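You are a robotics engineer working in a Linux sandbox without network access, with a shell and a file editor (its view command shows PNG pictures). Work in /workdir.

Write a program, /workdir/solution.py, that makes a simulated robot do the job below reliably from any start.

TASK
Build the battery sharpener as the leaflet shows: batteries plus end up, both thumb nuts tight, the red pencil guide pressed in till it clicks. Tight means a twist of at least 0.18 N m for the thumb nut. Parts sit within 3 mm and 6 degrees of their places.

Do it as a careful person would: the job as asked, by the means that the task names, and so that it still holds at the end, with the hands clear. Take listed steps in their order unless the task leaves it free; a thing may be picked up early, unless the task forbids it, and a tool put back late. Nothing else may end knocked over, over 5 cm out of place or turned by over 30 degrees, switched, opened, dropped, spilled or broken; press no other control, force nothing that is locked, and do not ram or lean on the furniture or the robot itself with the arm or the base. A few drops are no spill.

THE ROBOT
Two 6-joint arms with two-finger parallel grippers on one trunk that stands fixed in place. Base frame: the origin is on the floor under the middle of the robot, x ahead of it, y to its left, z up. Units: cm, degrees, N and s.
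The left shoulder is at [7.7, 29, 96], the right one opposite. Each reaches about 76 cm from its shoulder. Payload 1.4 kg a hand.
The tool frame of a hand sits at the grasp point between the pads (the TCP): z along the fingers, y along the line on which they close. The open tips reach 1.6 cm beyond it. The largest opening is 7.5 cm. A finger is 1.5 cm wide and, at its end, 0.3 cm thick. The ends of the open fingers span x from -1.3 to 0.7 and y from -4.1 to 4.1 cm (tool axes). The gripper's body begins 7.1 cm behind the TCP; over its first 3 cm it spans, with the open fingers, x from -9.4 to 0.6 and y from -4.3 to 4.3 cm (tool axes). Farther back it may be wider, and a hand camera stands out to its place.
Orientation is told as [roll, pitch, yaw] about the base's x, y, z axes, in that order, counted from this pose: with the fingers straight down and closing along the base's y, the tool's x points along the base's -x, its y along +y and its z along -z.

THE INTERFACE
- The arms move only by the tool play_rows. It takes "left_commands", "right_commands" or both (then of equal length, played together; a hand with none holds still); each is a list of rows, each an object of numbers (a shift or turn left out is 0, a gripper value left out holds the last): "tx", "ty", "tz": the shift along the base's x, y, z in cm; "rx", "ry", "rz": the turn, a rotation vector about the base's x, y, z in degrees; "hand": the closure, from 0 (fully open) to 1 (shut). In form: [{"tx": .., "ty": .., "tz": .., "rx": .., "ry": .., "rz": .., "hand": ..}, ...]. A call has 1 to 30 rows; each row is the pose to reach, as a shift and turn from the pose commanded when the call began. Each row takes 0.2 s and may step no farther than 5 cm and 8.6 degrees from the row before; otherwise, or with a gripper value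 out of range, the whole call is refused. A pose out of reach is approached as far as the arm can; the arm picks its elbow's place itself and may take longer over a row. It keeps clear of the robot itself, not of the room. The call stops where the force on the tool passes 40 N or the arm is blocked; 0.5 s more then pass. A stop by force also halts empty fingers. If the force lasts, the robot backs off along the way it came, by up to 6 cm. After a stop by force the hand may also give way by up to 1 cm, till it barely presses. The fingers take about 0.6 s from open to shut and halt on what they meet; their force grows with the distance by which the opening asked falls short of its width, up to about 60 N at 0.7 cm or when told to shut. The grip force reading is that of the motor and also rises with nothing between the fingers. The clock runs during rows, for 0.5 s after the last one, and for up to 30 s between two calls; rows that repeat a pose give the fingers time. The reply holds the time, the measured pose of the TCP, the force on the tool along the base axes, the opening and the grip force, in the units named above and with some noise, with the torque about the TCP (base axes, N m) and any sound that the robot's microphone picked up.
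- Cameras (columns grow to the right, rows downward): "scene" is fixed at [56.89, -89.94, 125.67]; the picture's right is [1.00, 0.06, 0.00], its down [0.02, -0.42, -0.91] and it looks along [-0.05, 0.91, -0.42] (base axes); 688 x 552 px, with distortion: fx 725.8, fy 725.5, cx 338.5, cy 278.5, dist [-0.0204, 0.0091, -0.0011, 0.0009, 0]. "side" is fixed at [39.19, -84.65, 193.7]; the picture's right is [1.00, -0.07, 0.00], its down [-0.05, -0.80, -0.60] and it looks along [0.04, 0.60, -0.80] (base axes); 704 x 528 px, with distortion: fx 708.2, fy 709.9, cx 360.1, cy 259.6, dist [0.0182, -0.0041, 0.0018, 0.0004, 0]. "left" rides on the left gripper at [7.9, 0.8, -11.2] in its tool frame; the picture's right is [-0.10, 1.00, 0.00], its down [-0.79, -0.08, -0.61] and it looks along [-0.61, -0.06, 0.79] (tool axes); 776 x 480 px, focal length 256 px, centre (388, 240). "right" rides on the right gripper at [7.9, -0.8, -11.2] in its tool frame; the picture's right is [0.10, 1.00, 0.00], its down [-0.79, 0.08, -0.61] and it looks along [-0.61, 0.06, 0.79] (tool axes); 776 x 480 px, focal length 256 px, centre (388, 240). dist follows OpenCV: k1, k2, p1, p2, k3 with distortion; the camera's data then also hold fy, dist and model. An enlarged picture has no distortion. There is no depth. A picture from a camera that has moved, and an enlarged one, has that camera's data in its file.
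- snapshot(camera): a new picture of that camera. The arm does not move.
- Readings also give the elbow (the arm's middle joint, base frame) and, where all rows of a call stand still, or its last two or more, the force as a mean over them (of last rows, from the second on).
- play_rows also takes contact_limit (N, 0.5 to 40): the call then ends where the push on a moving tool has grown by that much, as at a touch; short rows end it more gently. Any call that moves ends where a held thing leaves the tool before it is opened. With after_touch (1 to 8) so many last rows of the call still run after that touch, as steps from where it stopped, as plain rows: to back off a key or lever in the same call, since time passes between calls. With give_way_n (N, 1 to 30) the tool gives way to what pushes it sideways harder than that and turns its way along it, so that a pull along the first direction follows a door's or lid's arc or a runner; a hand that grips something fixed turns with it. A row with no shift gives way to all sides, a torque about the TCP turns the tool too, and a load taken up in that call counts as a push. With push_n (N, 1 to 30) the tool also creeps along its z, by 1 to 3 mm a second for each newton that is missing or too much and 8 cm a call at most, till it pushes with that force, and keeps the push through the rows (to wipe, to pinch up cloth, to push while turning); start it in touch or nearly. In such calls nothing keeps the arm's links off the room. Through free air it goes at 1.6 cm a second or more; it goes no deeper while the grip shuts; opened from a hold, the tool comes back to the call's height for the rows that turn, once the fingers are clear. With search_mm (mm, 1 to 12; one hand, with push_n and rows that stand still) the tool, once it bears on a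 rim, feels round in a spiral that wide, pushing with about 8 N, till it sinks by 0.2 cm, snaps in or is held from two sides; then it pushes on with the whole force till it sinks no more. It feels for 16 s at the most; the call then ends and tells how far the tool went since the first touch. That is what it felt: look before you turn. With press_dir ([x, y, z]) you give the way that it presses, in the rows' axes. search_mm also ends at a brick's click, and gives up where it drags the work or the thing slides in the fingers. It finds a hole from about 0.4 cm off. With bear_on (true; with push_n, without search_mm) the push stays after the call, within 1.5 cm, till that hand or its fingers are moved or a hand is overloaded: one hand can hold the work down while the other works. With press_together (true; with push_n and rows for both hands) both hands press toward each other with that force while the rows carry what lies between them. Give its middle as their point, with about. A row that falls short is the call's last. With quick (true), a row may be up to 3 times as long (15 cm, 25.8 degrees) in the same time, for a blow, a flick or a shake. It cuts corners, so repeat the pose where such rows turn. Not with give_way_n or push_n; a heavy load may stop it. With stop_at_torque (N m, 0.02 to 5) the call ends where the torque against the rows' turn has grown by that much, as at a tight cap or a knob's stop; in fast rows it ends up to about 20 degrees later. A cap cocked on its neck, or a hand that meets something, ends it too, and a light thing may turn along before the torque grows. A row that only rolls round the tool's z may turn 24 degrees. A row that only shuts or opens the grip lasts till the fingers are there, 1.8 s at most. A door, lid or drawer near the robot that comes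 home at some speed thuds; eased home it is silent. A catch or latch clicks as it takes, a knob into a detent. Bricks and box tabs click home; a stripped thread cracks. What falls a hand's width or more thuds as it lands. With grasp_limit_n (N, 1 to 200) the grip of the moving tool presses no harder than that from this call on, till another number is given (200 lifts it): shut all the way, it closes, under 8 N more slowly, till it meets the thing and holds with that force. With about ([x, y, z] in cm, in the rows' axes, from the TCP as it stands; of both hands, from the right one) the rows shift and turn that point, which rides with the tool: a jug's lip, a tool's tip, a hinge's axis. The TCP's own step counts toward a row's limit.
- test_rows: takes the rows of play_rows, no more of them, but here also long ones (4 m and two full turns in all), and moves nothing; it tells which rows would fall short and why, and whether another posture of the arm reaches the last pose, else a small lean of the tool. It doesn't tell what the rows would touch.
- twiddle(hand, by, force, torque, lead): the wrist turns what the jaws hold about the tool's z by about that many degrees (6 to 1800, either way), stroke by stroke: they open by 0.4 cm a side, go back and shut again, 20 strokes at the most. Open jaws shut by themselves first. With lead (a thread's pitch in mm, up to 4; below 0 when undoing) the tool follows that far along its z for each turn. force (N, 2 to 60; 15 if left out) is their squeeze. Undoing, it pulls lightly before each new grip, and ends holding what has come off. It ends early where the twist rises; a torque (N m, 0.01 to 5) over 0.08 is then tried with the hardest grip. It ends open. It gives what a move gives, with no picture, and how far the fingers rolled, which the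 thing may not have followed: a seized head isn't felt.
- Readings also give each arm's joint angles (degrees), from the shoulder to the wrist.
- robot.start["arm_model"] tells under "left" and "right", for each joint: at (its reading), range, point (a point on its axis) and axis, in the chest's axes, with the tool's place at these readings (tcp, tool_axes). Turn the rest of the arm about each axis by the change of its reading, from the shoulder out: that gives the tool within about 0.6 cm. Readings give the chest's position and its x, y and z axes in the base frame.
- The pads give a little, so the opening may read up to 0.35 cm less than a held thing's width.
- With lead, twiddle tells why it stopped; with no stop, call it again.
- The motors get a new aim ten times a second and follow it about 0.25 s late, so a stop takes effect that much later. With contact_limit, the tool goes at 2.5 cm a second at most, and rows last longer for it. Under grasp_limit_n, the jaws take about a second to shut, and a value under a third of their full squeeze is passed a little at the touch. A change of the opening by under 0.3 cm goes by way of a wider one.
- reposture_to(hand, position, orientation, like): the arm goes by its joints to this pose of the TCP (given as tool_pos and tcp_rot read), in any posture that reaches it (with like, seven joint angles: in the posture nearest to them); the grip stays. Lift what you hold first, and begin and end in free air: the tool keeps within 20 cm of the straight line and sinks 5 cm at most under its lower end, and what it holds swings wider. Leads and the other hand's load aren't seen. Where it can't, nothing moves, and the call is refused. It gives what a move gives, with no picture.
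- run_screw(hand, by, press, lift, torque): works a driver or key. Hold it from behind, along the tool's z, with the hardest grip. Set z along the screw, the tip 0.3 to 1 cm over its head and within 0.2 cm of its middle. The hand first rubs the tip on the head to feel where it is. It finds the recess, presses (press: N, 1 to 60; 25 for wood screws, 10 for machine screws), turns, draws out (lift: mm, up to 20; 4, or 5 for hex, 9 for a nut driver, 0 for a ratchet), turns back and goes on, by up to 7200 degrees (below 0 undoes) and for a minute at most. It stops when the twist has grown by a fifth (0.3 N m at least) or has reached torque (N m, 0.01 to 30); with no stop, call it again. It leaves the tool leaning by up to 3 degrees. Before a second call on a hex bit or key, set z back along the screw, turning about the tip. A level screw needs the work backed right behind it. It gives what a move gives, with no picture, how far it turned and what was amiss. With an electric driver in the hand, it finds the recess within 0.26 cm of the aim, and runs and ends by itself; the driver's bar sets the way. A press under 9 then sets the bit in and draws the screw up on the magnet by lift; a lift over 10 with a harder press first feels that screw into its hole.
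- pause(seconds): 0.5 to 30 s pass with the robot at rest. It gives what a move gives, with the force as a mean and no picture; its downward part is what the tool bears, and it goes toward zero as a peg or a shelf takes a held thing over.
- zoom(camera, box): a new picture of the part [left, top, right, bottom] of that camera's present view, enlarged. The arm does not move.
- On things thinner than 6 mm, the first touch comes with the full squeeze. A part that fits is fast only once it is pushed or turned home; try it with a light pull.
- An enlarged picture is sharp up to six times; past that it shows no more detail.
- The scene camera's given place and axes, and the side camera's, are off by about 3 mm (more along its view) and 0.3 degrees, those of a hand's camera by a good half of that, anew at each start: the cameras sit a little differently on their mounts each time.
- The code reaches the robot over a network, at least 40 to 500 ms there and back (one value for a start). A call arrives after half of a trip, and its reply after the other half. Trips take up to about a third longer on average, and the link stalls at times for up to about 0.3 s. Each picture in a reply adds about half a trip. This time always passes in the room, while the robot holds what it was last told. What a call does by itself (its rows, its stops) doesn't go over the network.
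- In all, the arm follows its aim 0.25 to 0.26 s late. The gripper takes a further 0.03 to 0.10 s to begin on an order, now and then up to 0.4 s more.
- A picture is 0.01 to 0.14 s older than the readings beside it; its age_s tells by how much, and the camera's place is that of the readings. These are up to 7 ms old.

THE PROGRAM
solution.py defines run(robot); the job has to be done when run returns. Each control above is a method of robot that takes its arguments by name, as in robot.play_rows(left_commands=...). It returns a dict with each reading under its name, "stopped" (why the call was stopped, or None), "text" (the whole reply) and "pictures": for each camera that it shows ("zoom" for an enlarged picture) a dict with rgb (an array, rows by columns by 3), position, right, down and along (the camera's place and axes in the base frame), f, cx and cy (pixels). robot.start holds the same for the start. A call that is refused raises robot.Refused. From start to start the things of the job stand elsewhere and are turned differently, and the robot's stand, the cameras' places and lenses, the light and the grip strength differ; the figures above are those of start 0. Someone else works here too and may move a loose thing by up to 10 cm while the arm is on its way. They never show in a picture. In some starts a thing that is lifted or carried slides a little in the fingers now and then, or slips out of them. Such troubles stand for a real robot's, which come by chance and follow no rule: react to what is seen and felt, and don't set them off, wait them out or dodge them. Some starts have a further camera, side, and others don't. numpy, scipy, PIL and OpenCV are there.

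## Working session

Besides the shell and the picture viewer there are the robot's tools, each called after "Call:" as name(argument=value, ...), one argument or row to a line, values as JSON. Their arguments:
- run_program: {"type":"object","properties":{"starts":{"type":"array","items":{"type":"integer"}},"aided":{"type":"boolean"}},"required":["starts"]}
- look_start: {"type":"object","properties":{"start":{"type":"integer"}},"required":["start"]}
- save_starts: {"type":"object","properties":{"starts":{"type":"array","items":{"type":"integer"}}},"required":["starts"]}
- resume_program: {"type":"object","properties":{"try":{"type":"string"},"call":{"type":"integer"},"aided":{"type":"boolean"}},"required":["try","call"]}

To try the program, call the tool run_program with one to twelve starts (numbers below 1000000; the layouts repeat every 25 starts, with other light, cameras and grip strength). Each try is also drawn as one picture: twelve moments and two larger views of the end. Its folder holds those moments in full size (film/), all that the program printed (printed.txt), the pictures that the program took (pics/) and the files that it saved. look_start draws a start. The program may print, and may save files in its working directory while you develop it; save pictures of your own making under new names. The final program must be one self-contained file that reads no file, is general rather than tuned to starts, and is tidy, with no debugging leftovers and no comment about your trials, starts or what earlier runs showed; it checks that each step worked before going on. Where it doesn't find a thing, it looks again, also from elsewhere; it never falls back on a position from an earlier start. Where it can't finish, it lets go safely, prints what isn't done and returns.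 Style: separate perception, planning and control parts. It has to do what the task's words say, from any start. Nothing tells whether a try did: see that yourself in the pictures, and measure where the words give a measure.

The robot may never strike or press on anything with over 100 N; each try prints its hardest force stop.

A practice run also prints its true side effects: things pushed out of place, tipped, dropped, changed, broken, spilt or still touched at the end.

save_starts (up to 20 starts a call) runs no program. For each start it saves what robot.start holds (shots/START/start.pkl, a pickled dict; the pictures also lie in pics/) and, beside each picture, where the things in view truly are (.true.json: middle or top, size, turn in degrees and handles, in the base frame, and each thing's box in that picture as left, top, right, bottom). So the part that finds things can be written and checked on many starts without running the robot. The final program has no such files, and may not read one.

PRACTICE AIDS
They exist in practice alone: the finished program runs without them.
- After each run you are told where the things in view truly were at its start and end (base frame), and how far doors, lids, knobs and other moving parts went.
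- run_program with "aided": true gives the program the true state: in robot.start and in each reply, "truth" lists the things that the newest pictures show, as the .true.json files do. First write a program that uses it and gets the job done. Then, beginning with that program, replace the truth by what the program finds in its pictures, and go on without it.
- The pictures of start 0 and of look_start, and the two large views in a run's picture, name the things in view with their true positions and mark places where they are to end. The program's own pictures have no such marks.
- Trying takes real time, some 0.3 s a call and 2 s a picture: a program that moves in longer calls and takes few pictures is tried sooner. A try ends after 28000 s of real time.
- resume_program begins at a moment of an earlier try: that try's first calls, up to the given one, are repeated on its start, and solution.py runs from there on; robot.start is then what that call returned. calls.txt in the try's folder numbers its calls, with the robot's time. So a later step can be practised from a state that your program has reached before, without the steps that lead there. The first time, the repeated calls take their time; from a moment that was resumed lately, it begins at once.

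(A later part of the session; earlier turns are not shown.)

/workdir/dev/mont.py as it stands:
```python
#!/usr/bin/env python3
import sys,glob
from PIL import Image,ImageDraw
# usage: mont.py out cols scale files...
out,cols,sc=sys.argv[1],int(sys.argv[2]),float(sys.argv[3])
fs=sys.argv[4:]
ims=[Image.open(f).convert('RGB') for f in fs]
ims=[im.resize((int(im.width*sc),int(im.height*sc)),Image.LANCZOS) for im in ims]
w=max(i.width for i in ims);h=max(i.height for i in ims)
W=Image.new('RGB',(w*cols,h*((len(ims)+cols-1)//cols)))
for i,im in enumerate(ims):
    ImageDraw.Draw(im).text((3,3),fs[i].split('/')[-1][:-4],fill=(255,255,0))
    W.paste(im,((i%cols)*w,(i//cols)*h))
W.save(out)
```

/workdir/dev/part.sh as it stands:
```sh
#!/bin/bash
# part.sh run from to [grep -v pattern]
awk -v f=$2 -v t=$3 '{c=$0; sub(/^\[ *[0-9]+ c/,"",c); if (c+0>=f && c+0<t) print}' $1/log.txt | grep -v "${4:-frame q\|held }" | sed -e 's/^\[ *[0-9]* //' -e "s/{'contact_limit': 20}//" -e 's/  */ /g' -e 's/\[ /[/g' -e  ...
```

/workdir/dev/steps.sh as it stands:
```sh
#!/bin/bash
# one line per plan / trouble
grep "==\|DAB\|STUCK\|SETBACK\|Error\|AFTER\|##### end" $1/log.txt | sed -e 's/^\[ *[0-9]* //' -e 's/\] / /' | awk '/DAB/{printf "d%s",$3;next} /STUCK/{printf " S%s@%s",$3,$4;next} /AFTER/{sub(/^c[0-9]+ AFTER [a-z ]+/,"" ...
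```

```bash
cd /workdir; grep "########" runs/022_start3/log.txt | awk '{printf "%s %s %s %s %s| ",$1,$2,$4,$5,$6}'; echo; dev/part.sh runs/022_start3 652 672 "^NOTHING" 200; grep -c . runs/022_start3/calls.txt; sed -n 660,668p runs/022_start3/calls.txt | cut -c1-200; nproc; free -m; du -sh runs; df -h /workdir | tail -1
```

```text
[ 3 ######## find the| [ 334 ######## fit the| [ 459 ######## fit the| [ 519 ######## fit the| [ 584 ######## fit the| [ 663 ######## fit the| [ 735 ######## fit the| [ 886 ######## fit the| [ 944 ######## fit the| [1051 c349] fit the shavings| [1191 c391] fit the ring| [1276 c420] fit the battery| [1351 c447] fit the battery| [1468 c491] fit the hood| [1621 c548] fit the thumb| [1714 c577] tighten that thumb| [2336 c673] fit the thumb| [2413 c701] tighten that thumb| [3068 c797] try both thumb| [3160 c821] fit the pencil| [3233 c850] press the pencil| 
c652] . r 2 to [41.22 -12.97 87.35] err [0.11 -0.08 -0.06] 0.6deg F [2. 1. 1.] T [0.03 -0.05 -0.01] w 4.41 
c653] . r 25 to [41.72 -13.47 87.35] err [0.01 -0.03 -0.14] 0.4deg F [2. 1. -1.] T [-0.05 0. -0.04] w 4.41 
c654] centre 0.75 [0. 0.04 -0.05] 280
c655] . r 2 to [41.61 -13.36 87.37] err [-0.08 -0.07 -0.23] 0.3deg F [3. 2. -0.] T [-0.02 0.05 0.01] w 4.41 
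c656] . r 3 to [41.61 -13.36 87.37] err [-0.02 -0.01 -0.12] 0.3deg F [3. 1. 1.] T [-0.01 0.17 0.] w 2.49 {'grasp_limit_n': 30} 
c657] . r 25 to [41.35 -12.95 87.33] err [0.43 0.12 -0.09] 1.2deg F [7. 3. -0.] T [-0.21 0.29 0.06] w 2.49 {'stop_at_torque': 0.15} 
c658] . r 2 to [41.35 -12.95 87.33] err [0.21 -0.05 -0.1] 0.5deg F [4. 2. -0.] T [0.01 -0.07 0.01] w 4.38 
c659] . r 25 to [41.61 -13.36 87.33] err [-0. -0. -0.05] 0.3deg F [3. 2. -1.] T [0. -0.01 -0.04] w 4.38 
c660] centre 0.73 [-0.01 -0.01 -0.03] 281
c661] . r 2 to [41.65 -13.39 87.27] err [-0.05 -0.06 -0.] 0.5deg F [2. 1. -0.] T [-0.02 -0.02 -0.02] w 4.38 
c662] . r 3 to [41.65 -13.39 87.27] err [-0.03 -0.01 -0.02] 0.2deg F [0. 0. 1.] T [0.01 0.08 0.02] w 2.46 {'grasp_limit_n': 30} 
c663] . r 25 to [41.3 -12.97 87.23] err [0.21 -0.34 0.03] 116.4deg F [3. 3. 2.] T [-0.05 -0.17 -0.13] w 2.46 {'stop_at_torque': 0.15} stopped in row 7 (right hand): the torque grew by the amount asked
c664] . r 2 to [41.51 -13.31 87.25] err [-0.01 -0.1 -0.05] 0.2deg F [2. 2. 0.] T [-0.01 0.03 -0.03] w 4.34 
c665] . r 9 to [41.62 -13.27 87.25] err [0.12 -0.09 -0.03] 0.8deg F [-0. -1. -1.] T [-0.03 -0.02 -0.01] w 4.34 
c666] centre 0.75 [0.02 -0.04 -0.06] 282
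c667] . r 2 to [41.55 -13.37 87.21] err [-0.03 -0.09 -0.12] 1.0deg F [-0. -0. 0.] T [-0.02 0.02 -0.02] w 4.34 
c668] . r 3 to [41.55 -13.37 87.21] err [0.08 -0.03 -0.06] 1.1deg F [-1. -1. -0.] T [-0.01 0.14 0.01] w 2.45 {'grasp_limit_n': 60} 
c669] . r 6 to [41.55 -13.37 86.01] err [0.09 -0.14 0.82] 1.3deg F [2. 2. 19.] T [-0.25 0.83 -0.08] w 2.45 
c670] . r 30 to [41.37 -13.29 86.01] err [0.27 -0.25 1.01] 52.9deg F [1. 1. 5.] T [0.01 0.01 -0.02] w 2.45 {'stop_at_torque': 0.26} stopped in row 11 (right hand): the torque grew by the amount asked;
c670] TWIST True -0.02 stopped in row 11 (right hand): the torque grew by the amount asked; the commanded pose is now the measured one
c671] . r 1 to [41.65 -13.54 87.02] err [0. 0.01 0.] 0.0deg F [1. 1. 5.] T [-0.08 0.13 -0.04] w 2.45 
870
660 1401.2 s zoom
661 1402.4 s play_rows
662 1404.4 s play_rows
663 1408.3 s play_rows
664 1409.5 s play_rows
665 1411.9 s play_rows
666 1411.9 s zoom
667 1413.2 s play_rows
668 1414.5 s play_rows
2
               total        used        free      shared  buff/cache   available
Mem:            3991         348        3471          13         404        3643
Swap:              0           0           0
2.5G	runs
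/dev/vda        252G  4.0G   78G   5% /
```

Call:
run_program(
  starts=[0,2,4,6,7,8,9,10],
  aided=true,
)

```text
start 0: the program ran to its end; ended at 2057 s after 962 calls; force stops 0; side effects: none; picture: runs/023_start0/film.png
truly, at the start (base frame, cm): sharpener base middle [44.9, 5.2, 80.0], turned -24.0 degrees; drive gear middle [24.8, 8.6, 75.7], turned -75.0 degrees; idler gear middle [23.8, 30.6, 74.8], turned -38.0 degrees; spacer middle [31.1, 3.1, 75.0], turned -38.0 degrees; spacer middle [27.8, 16.7, 75.0], turned -27.0 degrees; spacer middle [18.9, 13.0, 75.0], turned -48.0 degrees; gear deck middle [37.0, 26.9, 74.9], turned -28.0 degrees; motor middle [23.6, 39.0, 77.8], turned -38.0 degrees; cutter head middle [41.3, -13.9, 77.0], turned -19.0 degrees; shavings cup middle [51.4, -13.5, 76.7], turned -34.0 degrees; ring gear middle [61.2, -24.9, 74.7], turned -29.0 degrees; battery middle [59.3, 7.2, 76.5], turned -16.0 degrees; battery middle [64.2, 1.7, 76.5], turned -25.0 degrees; sharpener hood middle [75.8, -6.5, 79.4], turned -39.0 degrees; thumb nut middle [63.5, -17.2, 74.7], turned -19.0 degrees; thumb nut middle [70.2, -18.5, 74.7], turned -36.0 degrees
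truly, at the end (base frame, cm): sharpener base middle [41.6, 3.0, 80.0], turned -91.0 degrees; spacer middle [37.9, 0.7, 76.6], turned -39.0 degrees; spacer middle [41.7, 11.2, 76.6], turned -55.0 degrees; gear deck middle [41.5, 5.6, 78.5], turned -91.0 degrees; motor middle [41.5, 1.6, 79.0], turned -90.0 degrees; cutter head middle [41.6, 7.4, 81.4], turned 11.0 degrees; shavings cup middle [41.5, 7.4, 80.7], turned -35.0 degrees; ring gear middle [41.5, 7.4, 83.5], turned 11.0 degrees; battery middle [43.6, -3.6, 78.1], turned -77.0 degrees; battery middle [39.3, -3.6, 78.1], turned -26.0 degrees; sharpener hood middle [41.5, 3.0, 81.2], turned -90.0 degrees; thumb nut middle [37.9, 0.7, 86.0], turned -6.0 degrees; thumb nut middle [45.1, 0.5, 85.7], turned -174.0 degrees; pencil guide middle [41.7, 7.4, 86.7], turned -127.0 degrees; motor rest middle [23.6, 39.0, 75.4], turned -38.0 degrees; leaflet middle [59.6, 31.4, 87.3], turned -48.0 degrees
The sharpener is built.

start 2: the program ran to its end; ended at 1079 s after 460 calls; force stops 0; side effects: none; picture: runs/023_start2/film.png
truly, at the start (base frame, cm): sharpener base middle [53.8, 12.4, 80.0], turned -79.0 degrees; drive gear middle [37.9, 23.6, 75.7], turned -88.0 degrees; idler gear middle [39.8, 47.2, 74.8], turned -98.0 degrees; spacer middle [63.0, 29.7, 75.0], turned -77.0 degrees; spacer middle [40.8, 29.5, 75.0], turned -92.0 degrees; spacer middle [47.0, 37.0, 75.0], turned -109.0 degrees; gear deck middle [60.5, 41.6, 74.9], turned -87.0 degrees; motor middle [54.7, 53.5, 77.8], turned -82.0 degrees; cutter head middle [38.4, 11.8, 77.0], turned -69.0 degrees; shavings cup middle [51.1, -3.0, 76.7], turned -94.0 degrees; ring gear middle [37.3, -5.7, 74.7], turned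 -110.0 degrees; battery middle [43.4, 10.2, 76.5], turned -94.0 degrees; battery middle [50.2, -10.3, 76.5], turned -85.0 degrees; sharpener hood middle [62.3, -9.3, 79.4], turned -85.0 degrees; thumb nut middle [48.2, -15.4, 74.7], turned -105.0 degrees; thumb nut middle [53.0, -20.7, 74.7], turned -76.0 degrees
truly, at the end (base frame, cm): sharpener base middle [39.6, -20.0, 80.0], turned -79.0 degrees; drive gear middle [38.9, -15.7, 77.3], turned -128.0 degrees; idler gear middle [39.6, -19.5, 76.4], turned -118.0 degrees; spacer middle [36.5, -23.1, 76.6], turned -166.0 degrees; spacer middle [43.6, -21.8, 76.6], turned 178.0 degrees; spacer middle [38.2, -12.0, 76.6], turned 161.0 degrees; gear deck middle [39.1, -17.4, 78.5], turned -79.0 degrees; motor middle [54.7, 53.5, 77.8], turned -82.0 degrees; cutter head middle [38.8, -15.7, 81.4], turned -99.0 degrees; shavings cup middle [51.1, -3.0, 76.7], turned -94.0 degrees; ring gear middle [37.3, -5.7, 74.7], turned -110.0 degrees; battery middle [43.4, 10.2, 76.5], turned -94.0 degrees; battery middle [50.2, -10.3, 76.5], turned -85.0 degrees; sharpener hood middle [62.3, -9.3, 79.4], turned -85.0 degrees; thumb nut middle [48.2, -15.4, 74.7], turned -105.0 degrees; thumb nut middle [53.0, -20.7, 74.7], turned -76.0 degrees
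Stopped, as no hand can bring the motor to its place. Not done: fit the motor; fit the shavings cup; fit the ring gear; fit the battery; fit the battery; fit the hood; fit the thumb nut; tighten that thumb nut; fit the thumb nut; tighten that thumb nut; try both thumb nuts; fit the pencil guide; press the pencil guide in.

start 4: the program ran to its end; ended at 2086 s after 931 calls; force stops 0; side effects: none; picture: runs/023_start4/film.png
truly, at the start (base frame, cm): sharpener base middle [48.8, 5.3, 80.0], turned -61.0 degrees; drive gear middle [27.3, 12.7, 75.7], turned -26.0 degrees; idler gear middle [21.5, 5.9, 74.8], turned -54.0 degrees; spacer middle [37.9, 22.3, 75.0], turned -16.0 degrees; spacer middle [32.2, 22.5, 75.0], turned -69.0 degrees; spacer middle [23.7, 30.0, 75.0], turned -47.0 degrees; gear deck middle [39.8, 32.5, 74.9], turned -61.0 degrees; motor middle [24.1, 39.9, 77.8], turned -59.0 degrees; cutter head middle [43.7, -18.7, 77.0], turned -68.0 degrees; shavings cup middle [57.2, -20.6, 76.7], turned -59.0 degrees; ring gear middle [64.5, -30.5, 74.7], turned -26.0 degrees; battery middle [44.0, -7.9, 76.5], turned -34.0 degrees; battery middle [58.0, -7.0, 76.5], turned -48.0 degrees; sharpener hood middle [72.0, -8.5, 79.4], turned -39.0 degrees; thumb nut middle [64.9, -17.8, 74.7], turned -45.0 degrees; thumb nut middle [70.6, -22.5, 74.7], turned -24.0 degrees
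truly, at the end (base frame, cm): sharpener base middle [39.5, 4.5, 80.0], turned -78.0 degrees; drive gear middle [38.6, 8.8, 77.3], turned -24.0 degrees; spacer middle [37.8, 12.5, 76.6], turned -73.0 degrees; spacer middle [43.5, 2.9, 76.6], turned -87.0 degrees; spacer middle [36.5, 1.4, 76.6], turned -156.0 degrees; gear deck middle [39.0, 7.0, 78.5], turned -78.0 degrees; motor middle [39.8, 3.1, 79.0], turned -98.0 degrees; cutter head middle [38.6, 8.8, 81.4], turned -36.0 degrees; shavings cup middle [38.5, 8.8, 80.7], turned -7.0 degrees; ring gear middle [38.5, 8.8, 83.5], turned 26.0 degrees; battery middle [38.8, -2.4, 78.1], turned -83.0 degrees; battery middle [43.0, -1.5, 78.1], turned 4.0 degrees; sharpener hood middle [39.6, 4.4, 81.0], turned -78.0 degrees; thumb nut middle [36.5, 1.4, 85.6], turned -36.0 degrees; thumb nut middle [43.5, 2.9, 85.6], turned -10.0 degrees; pencil guide middle [38.6, 8.7, 86.5], turned -20.0 degrees
The sharpener is built.

start 6: the program ran to its end; ended at 2193 s after 1037 calls; force stops 0; side effects: none; picture: runs/023_start6/film.png
truly, at the start (base frame, cm): sharpener base middle [59.4, -1.2, 80.0], turned -93.0 degrees; drive gear middle [48.3, 17.1, 75.7], turned -126.0 degrees; idler gear middle [46.1, 31.9, 74.8], turned -104.0 degrees; spacer middle [54.3, 13.9, 75.0], turned -125.0 degrees; spacer middle [49.3, 23.9, 75.0], turned -80.0 degrees; spacer middle [54.1, 27.4, 75.0], turned -66.0 degrees; gear deck middle [64.3, 24.4, 74.9], turned -83.0 degrees; motor middle [54.2, 36.3, 77.8], turned -95.0 degrees; cutter head middle [50.6, -13.4, 77.0], turned -84.0 degrees; shavings cup middle [44.5, -22.6, 76.7], turned -85.0 degrees; ring gear middle [45.5, -32.9, 74.7], turned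 -123.0 degrees; battery middle [60.9, -14.5, 76.5], turned -93.0 degrees; battery middle [53.5, -22.9, 76.5], turned -92.0 degrees; sharpener hood middle [68.5, -27.6, 79.4], turned -89.0 degrees; thumb nut middle [56.3, -30.8, 74.7], turned -106.0 degrees; thumb nut middle [54.1, -39.3, 74.7], turned -100.0 degrees
truly, at the end (base frame, cm): sharpener base middle [44.6, -0.2, 80.0], turned -86.0 degrees; gear deck middle [44.4, 2.4, 78.5], turned -85.0 degrees; cutter head middle [44.2, 4.2, 81.4], turned -60.0 degrees; ring gear middle [44.2, 4.2, 83.5], turned -79.0 degrees; sharpener hood middle [44.6, -0.2, 81.0], turned -85.0 degrees; thumb nut middle [48.4, -2.3, 85.6], turned -94.0 degrees; thumb nut middle [41.2, -2.8, 85.6], turned -78.0 degrees; pencil guide middle [44.3, 4.2, 86.5], turned -109.0 degrees; motor rest middle [54.1, 36.3, 75.4], turned -95.0 degrees; door lever middle [23.9, 82.2, 102.1], turned to -0.0 degrees (shut 0.0, open 40.0)
truly, parts that move: door lever turns from 0 (shut) to 40 (open) degrees: -0 at the start, -0 to -0 on the way, -0 at the end
The sharpener is built.

start 7: the program ran to its end; ended at 2246 s after 1007 calls; force stops 0; side effects: none; picture: runs/023_start7/film.png
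truly, at the start (base frame, cm): sharpener base middle [60.7, 4.8, 80.0], turned -103.0 degrees; drive gear middle [39.9, 15.2, 75.7], turned -129.0 degrees; idler gear middle [50.8, 20.3, 74.8], turned -119.0 degrees; spacer middle [45.4, 6.8, 75.0], turned -74.0 degrees; spacer middle [50.9, 26.4, 75.0], turned -71.0 degrees; spacer middle [52.1, 34.1, 75.0], turned -80.0 degrees; gear deck middle [65.6, 27.8, 74.9], turned -104.0 degrees; motor middle [48.0, 43.0, 77.8], turned -53.0 degrees; cutter head middle [51.4, -10.9, 77.0], turned -113.0 degrees; shavings cup middle [41.2, -22.7, 76.7], turned -116.0 degrees; ring gear middle [40.6, -32.9, 74.7], turned -87.0 degrees; battery middle [49.4, -5.1, 76.5], turned -57.0 degrees; battery middle [52.8, -23.4, 76.5], turned -60.0 degrees; sharpener hood middle [64.6, -29.2, 79.4], turned -82.0 degrees; thumb nut middle [48.1, -17.9, 74.7], turned -102.0 degrees; thumb nut middle [53.5, -28.6, 74.7], turned -105.0 degrees
truly, at the end (base frame, cm): sharpener base middle [44.2, 8.6, 80.0], turned -88.0 degrees; drive gear middle [44.0, 12.9, 77.3], turned -117.0 degrees; idler gear middle [44.2, 9.0, 76.4], turned -166.0 degrees; spacer middle [43.9, 16.7, 76.6], turned 178.0 degrees; spacer middle [40.7, 6.0, 76.6], turned -118.0 degrees; spacer middle [47.9, 6.3, 76.6], turned -118.0 degrees; gear deck middle [44.1, 11.1, 78.5], turned -88.0 degrees; motor middle [44.2, 7.0, 79.0], turned -89.0 degrees; cutter head middle [44.1, 12.9, 81.4], turned -101.0 degrees; shavings cup middle [44.1, 12.8, 80.7], turned -75.0 degrees; ring gear middle [44.1, 12.8, 83.5], turned -35.0 degrees; battery middle [46.6, 2.0, 78.1], turned -15.0 degrees; battery middle [42.3, 1.9, 78.1], turned 32.0 degrees; sharpener hood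 middle [44.3, 8.5, 81.0], turned -88.0 degrees; thumb nut middle [47.9, 6.3, 85.6], turned -100.0 degrees; thumb nut middle [40.7, 6.0, 85.6], turned -87.0 degrees
The sharpener is built.

start 8: the program ran to its end; ended at 2134 s after 948 calls; force stops 0; side effects: none; picture: runs/023_start8/film.png
truly, at the start (base frame, cm): sharpener base middle [62.2, -4.5, 80.0], turned -88.0 degrees; drive gear middle [41.9, 4.8, 75.7], turned -112.0 degrees; idler gear middle [50.2, 20.0, 74.8], turned -72.0 degrees; spacer middle [49.9, 9.9, 75.0], turned -110.0 degrees; spacer middle [56.6, 10.2, 75.0], turned -119.0 degrees; spacer middle [46.0, 23.5, 75.0], turned -73.0 degrees; gear deck middle [66.5, 19.0, 74.9], turned -111.0 degrees; motor middle [51.7, 31.7, 77.8], turned -87.0 degrees; cutter head middle [49.9, -21.0, 77.0], turned -84.0 degrees; shavings cup middle [40.7, -28.9, 76.7], turned -66.0 degrees; ring gear middle [53.9, -42.7, 74.7], turned -61.0 degrees; battery middle [57.7, -19.0, 76.5], turned -124.0 degrees; battery middle [43.6, -20.7, 76.5], turned -105.0 degrees; sharpener hood middle [77.6, -30.1, 79.4], turned -69.0 degrees; thumb nut middle [53.2, -28.3, 74.7], turned -107.0 degrees; thumb nut middle [52.8, -34.0, 74.7], turned -71.0 degrees
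truly, at the end (base frame, cm): sharpener base middle [44.4, -3.2, 80.0], turned -90.0 degrees; drive gear middle [44.4, 1.2, 77.3], turned -92.0 degrees; idler gear middle [44.4, -2.7, 76.4], turned -112.0 degrees; spacer middle [44.4, 5.0, 76.6], turned -161.0 degrees; spacer middle [48.0, -5.6, 76.6], turned -150.0 degrees; spacer middle [40.8, -5.6, 76.6], turned -114.0 degrees; gear deck middle [44.4, -0.6, 78.5], turned -90.0 degrees; motor middle [44.4, -4.7, 79.0], turned -90.0 degrees; cutter head middle [44.4, 1.1, 81.4], turned -54.0 degrees; shavings cup middle [44.3, 1.0, 80.7], turned -16.0 degrees; ring gear middle [44.3, 1.0, 83.5], turned -11.0 degrees; battery middle [46.7, -9.8, 78.1], turned -64.0 degrees; battery middle [42.3, -9.8, 78.1], turned -147.0 degrees; sharpener hood middle [44.5, -3.2, 81.0], turned -91.0 degrees; thumb nut middle [40.8, -5.6, 85.6], turned -87.0 degrees; thumb nut middle [48.0, -5.6, 85.6], turned -54.0 degrees
The sharpener is built.

start 9: the program ran to its end; ended at 2158 s after 1021 calls; force stops 0; side effects: none; picture: runs/023_start9/film.png
truly, at the start (base frame, cm): sharpener base middle [56.8, 1.9, 80.0], turned -90.0 degrees; drive gear middle [39.5, 11.0, 75.7], turned -117.0 degrees; idler gear middle [43.7, 21.4, 74.8], turned -128.0 degrees; spacer middle [48.6, 10.6, 75.0], turned -106.0 degrees; spacer middle [62.8, 20.5, 75.0], turned -57.0 degrees; spacer middle [67.4, 21.1, 75.0], turned -70.0 degrees; gear deck middle [64.0, 32.1, 74.9], turned -78.0 degrees; motor middle [51.6, 43.2, 77.8], turned -99.0 degrees; cutter head middle [50.9, -11.0, 77.0], turned -101.0 degrees; shavings cup middle [44.5, -20.5, 76.7], turned -119.0 degrees; ring gear middle [46.4,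 -28.9, 74.7], turned -88.0 degrees; battery middle [57.7, -12.6, 76.5], turned -64.0 degrees; battery middle [52.8, -22.7, 76.5], turned -87.0 degrees; sharpener hood middle [65.0, -25.9, 79.4], turned -89.0 degrees; thumb nut middle [53.4, -30.2, 74.7], turned -115.0 degrees; thumb nut middle [53.2, -38.4, 74.7], turned -91.0 degrees
truly, at the end (base frame, cm): sharpener base middle [46.8, -0.3, 80.0], turned -112.0 degrees; gear deck middle [47.8, 2.2, 78.5], turned -112.0 degrees; shavings cup middle [48.6, 3.8, 80.7], turned -99.0 degrees; sharpener hood middle [46.8, -0.3, 81.0], turned -113.0 degrees; thumb nut middle [42.5, -1.1, 85.6], turned -110.0 degrees; thumb nut middle [49.2, -3.8, 85.6], turned -87.0 degrees; pencil guide middle [48.6, 3.8, 86.5], turned -108.0 degrees; motor rest middle [51.6, 43.2, 75.4], turned -99.0 degrees; door lever middle [23.9, 82.2, 102.1], turned to -0.0 degrees (shut 0.0, open 40.0)
truly, parts that move: door lever turns from 0 (shut) to 40 (open) degrees: -0 at the start, -0 to -0 on the way, -0 at the end
The sharpener is built.

start 10: the program ran to its end; ended at 700 s after 197 calls; force stops 0; side effects: none; picture: runs/023_start10/film.png
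truly, at the start (base frame, cm): sharpener base middle [46.6, -18.7, 80.0], turned -88.0 degrees; drive gear middle [33.2, -7.2, 75.7], turned -79.0 degrees; idler gear middle [31.9, 4.1, 74.8], turned -59.0 degrees; spacer middle [56.8, 0.1, 75.0], turned -108.0 degrees; spacer middle [41.7, -1.1, 75.0], turned -74.0 degrees; spacer middle [52.5, 9.8, 75.0], turned -115.0 degrees; gear deck middle [68.2, 5.4, 74.9], turned -56.0 degrees; motor middle [39.7, 22.7, 77.8], turned -81.0 degrees; cutter head middle [30.8, -24.3, 77.0], turned -63.0 degrees; shavings cup middle [34.4, -43.9, 76.7], turned -83.0 degrees; ring gear middle [29.3, -53.9, 74.7], turned -99.0 degrees; battery middle [57.6, -26.3, 76.5], turned -108.0 degrees; battery middle [35.1, -30.4, 76.5], turned -90.0 degrees; sharpener hood middle [56.3, -40.5, 79.4], turned -98.0 degrees; thumb nut middle [43.4, -48.9, 74.7], turned -89.0 degrees; thumb nut middle [46.4, -55.6, 74.7], turned -81.0 degrees
truly, at the end (base frame, cm): sharpener base middle [39.1, 0.7, 81.5], turned -42.0 degrees; drive gear middle [33.2, -7.2, 75.7], turned -79.0 degrees; idler gear middle [39.2, 0.6, 77.8], turned 30.0 degrees; spacer middle [56.8, 0.1, 75.0], turned -108.0 degrees; spacer middle [41.8, -1.1, 75.0], turned -70.0 degrees; spacer middle [52.5, 9.8, 75.0], turned -115.0 degrees; gear deck middle [68.2, 5.4, 74.9], turned -56.0 degrees; motor middle [39.7, 22.7, 77.8], turned -81.0 degrees; cutter head middle [30.8, -24.3, 77.0], turned -63.0 degrees; shavings cup middle [34.4, -43.9, 76.7], turned -83.0 degrees; ring gear middle [29.3, -53.9, 74.7], turned -99.0 degrees; battery middle [57.6, -26.3, 76.5], turned -108.0 degrees; battery middle [35.1, -30.4, 76.5], turned -90.0 degrees; sharpener hood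 middle [56.3, -40.5, 79.4], turned -98.0 degrees; thumb nut middle [43.4, -48.9, 74.7], turned -89.0 degrees; thumb nut middle [46.4, -55.6, 74.7], turned -81.0 degrees
Stopped, as the base isn't where it was. Not done: fit the drive gear; fit the spacer; fit the spacer; fit the spacer; fit the gear deck; fit the cutter head; fit the motor; fit the shavings cup; fit the ring gear; fit the battery; fit the battery; fit the hood; fit the thumb nut; tighten that thumb nut; fit the thumb nut; tighten that thumb nut; try both thumb nuts; fit the pencil guide; press the pencil guide in.
```

```bash
cd /workdir; awk 'NR%6==1' /tmp/monitor.txt | tr '\n' '|'; echo; for s in 0 2 10; do r=runs/023_start$s; echo "--- $s"; dev/steps.sh $r 170 | sed -e 's/A:[^A]*$//' ; grep "TWIST\|CLICK\|HEARD\|BED\|strokes" $r/log.txt | sed -e 's/  */ /g' -e 's/(.* hand).*//' -e 's/\] .* to .*HEARD/ HEARD/' | cut -c1-70 | tr '\n' '|'; done
```

```text
--- 0

c54 == base to [41.5 3. 73.82] -90.00 left 0.52 (6.077207286354678, 14.0)
c72 == idler gear direct left 4.29 [ 0. -8.] [60. -8.] 0 
c102 == drive gear direct right 0.12 [80. 14.] [50. 14.] 0 
c132 == spacer direct left 2.43 [-50. 7.] [-80. 7.] 0 
c168 == spacer [44.5 16.5 73.82] left 5.42 [-0. -8.] [-20. -8.] 0
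c182 == spacer direct left 3.46 [-20. 14.] [-40. 14.] 2.50 
c209 == spacer direct right 3.47 [50. 14.] [50. 14.] 2.50 
c238 == gear deck direct left 1.99 [42. 7.] [-20. 7.] 0 S1@8.36d1 S1@7.28d1 S1@1.23d1 S1@0.95d4 
c300 == cutter head direct right 0.54 [20. 21.] [49. 21.] 0 
c328 == motor direct left 7.02 [32. 7.] [-21. 7.] 0 
c367 == shavings cup direct right 0.54 [20. 21.] [48. 21.] 0
c372 SETBACK the shavings cup isn't where it was
c372 SETBACK! the shavings cup isn't where it was
c387 == shavings cup direct right 0.64 [50. 21.] [49. 21.] 0 
c421 == ring gear direct right 2.18 [10. 21.] [49. 21.] 0 
c453 == battery [44.5 16.5 73.82] left 0.21 [-30. 28.] [-20. 28.] 0
c473 == battery direct left 0.76 [-20. 7.] [-91. 7.] 0 
c501 == battery [44.5 16.5 73.82] left 0.64 [-30. 42.] [-20. 42.] 0
c519 == battery direct left 0.75 [-19. 7.] [-31. 7.] 0 
c549 == hood [53.5 4.5 73.82] right 7.76 [31. 70.] [-21. 70.] 0
c570 == hood direct left 3.81 [-13. 21.] [-11. 21.] 0 
c666 == thumb nut [46. 22.5 73.82] right 3.06 [10. 49.] [30. 49.] 0
c686 == thumb nut direct left 1.63 [-14. 14.] [-41. 14.] 0.55 
c798 == thumb nut direct right 3.09 [10. 28.] [50. 28.] 0.55 
c903 == pencil guide [46. 21. 73.82] left 3.58 [ 0. -15.] [-30. -15.] 0
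c919 == pencil guide direct left 1.40 [-10. 7.] [-30. 7.] 0.45 A:0.85 0.84 213 [ 0. 0.04 -0.22] 379 
c962 ##### end cpu 457.70 rss 372
[2418 c641] BED [0.17 0.12] 301|[2447 c647] BED [0.13 0.14] 302|[2471 c653] BED [0.17 0.09] 303|[2497 c659] BED [0.16 0.08] 304|[2654 c714] strokes 7 43 -117|[3038 c795] TWIST True -0.11 stopped in row 12 |[3124 c825] strokes 7 125 -35|[3411 c876] TWIST True 0.00 stopped in row 11 |[3418 c879] strokes 14 109 -41|[3448 c888] TWIST True 0.01 stopped in row 7 |[3460 c891] strokes 7 124 -36|[3501 c900] TWIST True -0.06 stopped in row 15 |[3630 c952 HEARD snap|[3649 c956] CLICK 1|--- 2

c55 == base to [ 40. -19.5 73.77] -80.00 left 0.86 (-49.23431522754316, 42.00000000000001)
c74 == idler gear [35.5 1.5 73.77] left 0.03 [30. 7.] [-40. 7.] 0
c95 == idler gear direct right 1.90 [50. 0.] [101. 0.] 0 
c134 == drive gear direct left 0.90 [-10. 21.] [-50. 21.] 0 
c165 == spacer direct left 1.85 [10. 14.] [-80. 14.] 0 
c195 == spacer [34. 0. 73.77] left 1.63 [-0. 7.] [-50. 7.] 0
c213 == spacer direct right 3.46 [50. 14.] [10. 14.] 2.50 
c242 == spacer [34. 0. 73.77] left 1.73 [ 0. 21.] [-50. 21.] 0
c261 == spacer direct right 3.46 [50. 14.] [11. 14.] 2.50 
c290 == gear deck [40. 22.5 73.77] left 1.37 [ 2. 21.] [-14. 21.] 0
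c309 == gear deck [ 52. -31.5 73.77] right 1.76 [55. 28.] [31. 28.] 0
c330 == gear deck direct right 1.86 [-40. 7.] [11. 7.] 0 
c376 == cutter head direct right 0.08 [50. 14.] [20. 14.] 0 
c404 SETBACK! no hand can bring the motor to its place
c419 SETBACK! no hand can bring the motor to its place
c432 SETBACK! no hand can bring the motor to its place
c445 SETBACK! no hand can bring the motor to its place
c458 SETBACK! no hand can bring the motor to its place
c460 ##### end cpu 364.44 rss 342
--- 10

c56 == base to [ 41.5 -13.5 73.93] -110.00 right 0.56 (52.33304237185757, 6.999999999999999)
c74 == idler gear direct right 0.91 [50. 0.] [70. 0.] 0 
c101 == base to [40. 1.5 73.93] -60.00 left 0.45 (-80.20451942553223, 28.0)
c121 SETBACK the base isn't where it was
c121 SETBACK! the base isn't where it was
c136 == base to [41.5 1.5 73.93] -80.00 left 1.26 (-7.729306264614081, 13.999999999999998)
c139 SETBACK the base isn't where it was
c139 SETBACK! the base isn't where it was
c154 == base to [41.5 1.5 73.93] -80.00 right 1.10 (98.26408787985474, 20.999999999999996)
c157 SETBACK the base isn't where it was
c157 SETBACK! the base isn't where it was
c172 == base to [38.5 7.5 73.93] -90.00 left 1.54 (-1.6508498420972728, 42.00000000000001)
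c175 SETBACK the base isn't where it was
c175 SETBACK! the base isn't where it was
c190 == base to [38.5 7.5 73.93] -90.00 left 1.85 (-71.86097735749647, 14.0)
c193 SETBACK the base isn't where it was
c193 SETBACK! the base isn't where it was
c197 ##### end cpu 331.25 rss 359awk: fatal: cannot open file `/tmp/monitor.txt' for reading: No such file or directory
```

```bash
cd /workdir; grep "stock\|WORLD\|shot \|mount\|seek\|AGAIN" runs/023_start10/log.txt | sed -e 's/  */ /g' -e "s/'//g" | cut -c1-640 | head -40
```

```text
[ 8 c2] mount left 0.88 [-0.12 0.05 0.24 0.02 -0.01 0.08]
[ 13 c4] mount right 0.90 [-0.11 0.18 0. -0. 0.13 -0.01]
[ 99 c6] stock [] [(hood, 0.68), (base, 0.71), (leaflet, 0.64), (motor block, 0.64), (battery, 0.8), (battery, 0.68), (pencil guide, 0.77), (thumb nut, 0.76), (thumb nut, 0.7), (idler gear, 0.77), (gear deck, 0.82), (drive gear, 0.81), (shavings cup, 0.82), (ring gear, 0.73), (cutter head, 0.74), (spacer, 0.76), (spacer, 0.75), (spacer, 0.75)] 1
[ 137 c7] shot left 16 [ 0.05 0.82 -0.12 -1.83 0.32 2.12] 2
[ 150 c8] shot right 15 [-0. 0.78 -0.38 1.19 -0.96 -1.91] 3
[ 168 c11] shot left 14 [-0.5 -0.05 -0.05 0.24 0.19 -0.02] 4
[ 196 c14] shot left 10 [-0.19 -0.09 -0.02 0.08 -0.1 -0.13] 5
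[ 225 c18] shot right 16 [-0.02 0.27 -0.09 -0.61 -0.6 -0.06] 6
[ 240 c21] shot right 9 [ 0.02 0.22 0.07 -0.27 -0.13 -0.07] 7
[ 411 c22] stock [] [(hood, 0.74), (base, 0.74), (leaflet, 0.72), (motor block, 0.73), (battery, 0.83), (battery, 0.77), (pencil guide, 0.83), (thumb nut, 0.8), (thumb nut, 0.77), (idler gear, 0.83), (gear deck, 0.9), (drive gear, 0.9), (shavings cup, 0.86), (ring gear, 0.76), (cutter head, 0.8), (spacer, 0.81), (spacer, 0.79), (spacer, 0.79)] 8
[ 441 c25] shot left 10 [-0.11 -0.06 -0.01 -0.01 -0.16 0.1 ] 9
[ 458 c28] shot left 18 [ 0.31 -0.07 -0.01 -0.05 -0.23 -0.09] 10
[ 472 c31] shot left 12 [ 0.04 0.12 -0.11 -0.06 -0.56 0.06] 11
[ 484 c34] shot left 8 [0.04 0.05 0.11 0.21 0.12 0.08] 12
[ 501 c37] shot left 14 [-0.03 0.01 -0.03 0.05 0. -0.01] 13
[ 531 c42] shot right 6 [ 0.13 -0.1 0.06 0.06 -0.12 -0.05] 14
[ 557 c45] shot right 7 [ 0.03 0.01 0.03 0.06 0.14 -0.02] 15
[ 578 c48] shot right 16 [-0.04 -0.02 -0.12 -0.27 -0.09 0.11] 16
[ 592 c51] shot right 7 [ 0.15 0.06 -0. -0. -0.14 0.03] 17
[ 605 c54] shot right 7 [ 0.04 0.08 -0.09 -0.11 0.08 0.08] 18
[ 613 c56] WORLD 73.93 [(hood, 56.4, -39.9, -98), (base, 46.6, -18.0, -88), (leaflet, 65.7, -27.8, -93), ("leaflets foot", 65.7, -27.8, -93), (motor block, 39.6, 23.4, 9), (motor, 39.6, 23.4, 9), (battery, 35.1, -29.8, 0), (battery, 57.6, -25.7, 0), (pencil guide, 29.7, 11.3, 0), (thumb nut, 43.5, -48.1, 0), (thumb nut, 46.6, -55.3, 0), (idler gear, 31.9, 4.8, 0), (gear deck, 68.2, 6.1, -56), (drive gear, 33.3, -6.6, 0), (shavings cup, 34.5, -43.3, 0), (ring gear, 29.5, -53.3, 0), (cutter head, 30.9, -23.7, 0), (spacer, 41.7, -0.4, 0), (spacer, 56.8, 0.8, 0), (spacer, 52.6, 10.6, 0)]
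[ 854 c136] seek base 0.52 4.06 -> 0.63 [42.15 -0.09 73.93] [39. 2.5 73.93] -40.00
[ 856 c136] seek spacer 0.18 1.54 -> 0.56 [41.72 -0.39 73.93] [49. -1.5 73.93] 0.00
[ 876 c136] AGAIN [] [] [41, 42, 43, 44, 45, 46]
[ 949 c154] seek base 0.62 4.11 -> 0.63 [40.16 1.64 73.93] [40. 1. 73.93] -40.00
[ 974 c154] AGAIN [] [] [48, 49, 50, 51, 52, 53]
[1063 c172] seek base 0.63 4.14 -> 0.63 [40.12 0.49 73.93] [40. 1. 73.93] -40.00
[1068 c172] seek spacer 0.60 2.65 -> 0.54 [49.78 -0.18 73.93] [72.5 -6.5 73.93] 0.00
[1100 c172] AGAIN [] [] [55, 56, 57, 58, 59, 60]
[1183 c190] seek base 0.63 4.14 -> 0.63 [40.14 0.45 73.93] [40. 1. 73.93] -40.00
[1186 c190] seek spacer 0.60 2.54 -> 0.54 [49.52 0.11 73.93] [69.5 -6. 73.93] 0.00
[1204 c190] AGAIN [] [] [62, 63, 64, 65, 66, 67]
```

```bash
cd /workdir; dev/part.sh runs/023_start0 612 667 "held \|frame q" 150 | cut -c1-130; cd runs/023_start0/ov; python3 ../../../dev/mont.py /tmp/m.jpg 2 0.9 301_* 304_* 299_* 298_*
```

```text
c613] afar scene 0.83 447 [0.06 -0.04 0.02 0.46 0.04 -0.05] 278
c614] afar side 0.87 336 [0.02 -0.11 0.41 1.58 0.07 -0.05] 279
c614] OFF [0.02 -0.01 2.75] lean 0.13 yaw -0.18
c615] . l 20 to [40.95 7.29 88.25] err [-0.18 0.25 -0.18] 1.0deg F [-0. 2. -2.] T [0.1 -0.03 0.04] w 3.46 
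c618] afar scene 0.83 447 [0.07 -0.01 0.03 0.49 0.06 -0.02] 282
c619] afar side 0.88 337 [0.03 -0.06 0.39 1.55 0.1 0.] 283
c619] OFF [0.04 -0.03 1.57] lean 0.23 yaw -0.26
c622] afar scene 0.83 447 [0.07 -0. 0.03 0.49 0.04 -0.01] 286
c623] afar side 0.88 337 [0.03 -0.06 0.4 1.57 0.09 0.01] 287
c623] OFF [0.04 -0.02 1.57] lean 0.23 yaw -0.23
c624] . l 11 to [40.96 7.29 88.59] err [-0.12 0.27 -0.13] 1.0deg F [0. 0. -1.] T [0.13 0. 0.02] w 3.46 
c627] afar scene 0.83 446 [0.02 -0.07 0.03 0.47 0.03 -0.1] 290
c628] afar side 0.88 338 [-0.02 -0.13 0.42 1.54 0.08 -0.09] 291
c628] OFF [-0.01 0.01 1.9] lean 0.25 yaw 0.15
c629] . l 20 to [40.96 7.29 87.4] err [-0.23 0.23 -0.15] 1.1deg F [2. -2. -1.] T [0.12 -0.05 0.02] w 3.46 
c632] afar scene 0.79 445 [0.07 0.01 0.11 0.78 0.08 -0.06] 294
c633] afar side 0.86 340 [-0. -0.57 0.57 0.03 0.14 0.03] 295
c633] OFF [0.12 -0.05 0.74] lean 0.25 yaw 0.09
c634] . l 10 to [40.96 7.29 86.56] err [-0.21 0.18 0.08] 0.7deg F [-0. 1. 2.] T [-0.08 0.21 -0.05] w 3.46 
c637] afar scene 0.78 450 [0.26 -0.6 0.35 1.14 -0.22 -0.08] 298
c638] afar side 0.85 342 [0.06 -0.32 0.62 0.77 0.08 0.08] 299
c638] OFF [0.23 -0.04 0.21] lean 0.79 yaw 0.41
c639] . l 1 to [40.96 7.29 86.79] err [-0.21 0.18 -0.07] 0.7deg F [-2. 2. -2.] T [0.06 -0.02 -0.03] w 3.46 
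c640] . l 2 to [40.95 7.29 86.79] err [-0.08 0.11 -0.06] 0.4deg F [1. -0. -0.] T [0.05 0.06 0.03] w 4.56 
c641] BED [0.17 0.12] 301
c642] . l 3 to [40.95 7.29 86.79] err [-0.05 0.16 0.01] 0.7deg F [-3. 3. -0.] T [0.08 -0.06 -0.01] w 3.47 {'grasp_limit_n': 60} 
c643] . l 30 to [41.02 7.26 86.19] err [-0. 0.28 0.46] 1.4deg F [1. -2. 12.] T [0.31 0.36 -0.21] w 3.46 
c644] . l 2 to [40.99 7.39 86.19] err [0.05 0.22 0.43] 1.2deg F [1. -1. 10.] T [0.4 0.27 -0.1] w 3.46 
c645] . l 1 to [40.99 7.39 86.75] err [-0.06 0.23 0.02] 0.8deg F [-4. 3. -0.] T [0.13 -0.11 -0.02] w 3.46 
c646] . l 2 to [40.99 7.39 86.75] err [-0.08 0.06 0.03] 0.5deg F [-3. 3. -0.] T [0.05 0.02 -0.01] w 4.59 
c647] BED [0.13 0.14] 302
c648] . l 3 to [40.99 7.39 86.75] err [-0.02 0.1 0.05] 0.6deg F [1. -1. 2.] T [0.08 0.08 -0.01] w 3.44 {'grasp_limit_n': 60} 
c649] . l 30 to [41.14 7.12 86.15] err [-0.09 0.29 0.45] 2.2deg F [-4. 6. 10.] T [-0.43 0.06 -0.35] w 3.44 
c650] . l 2 to [41.08 7.36 86.15] err [-0. 0.21 0.47] 1.7deg F [1. -1. 13.] T [0.18 0.36 -0.21] w 3.44 
c651] . l 1 to [41.08 7.36 86.74] err [-0.01 0.18 0.01] 1.6deg F [-4. 4. -2.] T [0.11 -0.06 -0.22] w 3.44 
c652] . l 2 to [41.08 7.36 86.74] err [-0.01 0.09 -0.01] 0.7deg F [-1. 1. -1.] T [0.08 0. -0.01] w 4.55 
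c653] BED [0.17 0.09] 303
c654] . l 3 to [41.08 7.36 86.74] err [-0.03 0.17 -0.03] 0.5deg F [1. -1. -0.] T [0.04 -0.05 -0.03] w 3.44 {'grasp_limit_n': 60} 
c655] . l 30 to [41.18 6.96 86.14] err [-0.15 0.36 0.36] 2.3deg F [-2. 6. 7.] T [-0.75 0.1 -0.52] w 3.42 
c656] . l 2 to [41.1 7.28 86.14] err [0.01 0.23 0.36] 1.8deg F [0. -1. 10.] T [0.29 0.29 -0.12] w 3.42 
c657] . l 1 to [41.1 7.28 86.64] err [-0.04 0.18 -0.] 1.5deg F [-5. 4. -2.] T [0. -0.12 -0.18] w 3.42 
c658] . l 2 to [41.1 7.28 86.64] err [0.05 0.11 0.] 0.6deg F [1. -1. 0.] T [0.05 -0.05 -0.07] w 4.55 
c659] BED [0.16 0.08] 304
c660] . l 3 to [41.1 7.28 86.64] err [0.03 0.14 -0.01] 0.7deg F [3. -3. 1.] T [0.2 0.11 0.01] w 3.43 {'grasp_limit_n': 60} 
c661] . l 30 to [41.17 7.01 86.04] err [0.03 0.29 0.59] 1.9deg F [-4. 6. 10.] T [-0.35 0.07 -0.39] w 3.43 
c662] . l 2 to [41.12 7.2 86.04] err [0.06 0.16 0.57] 1.4deg F [-4. 5. 12.] T [-0.12 0.19 -0.2] w 3.43 
c663] . l 2 to [41.12 7.2 86.04] err [0.09 0.12 0.46] 1.0deg F [-3. 4. 8.] T [-0.14 0.17 -0.13] w 4.52 
c664] . l 4 to [41.12 7.2 88.89] err [0.18 0.05 -0.09] 0.3deg F [2. -1. -1.] T [0.03 -0.03 0.02] w 4.57 
c666] AFTER hood 0.55 0.86 446 [-0.16 0.34 0.2] 305
c666] ######## fit the thumb nut
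c666] == thumb nut [46. 22.5 73.82] right 3.06 [10. 49.] [30. 49.] 0
```

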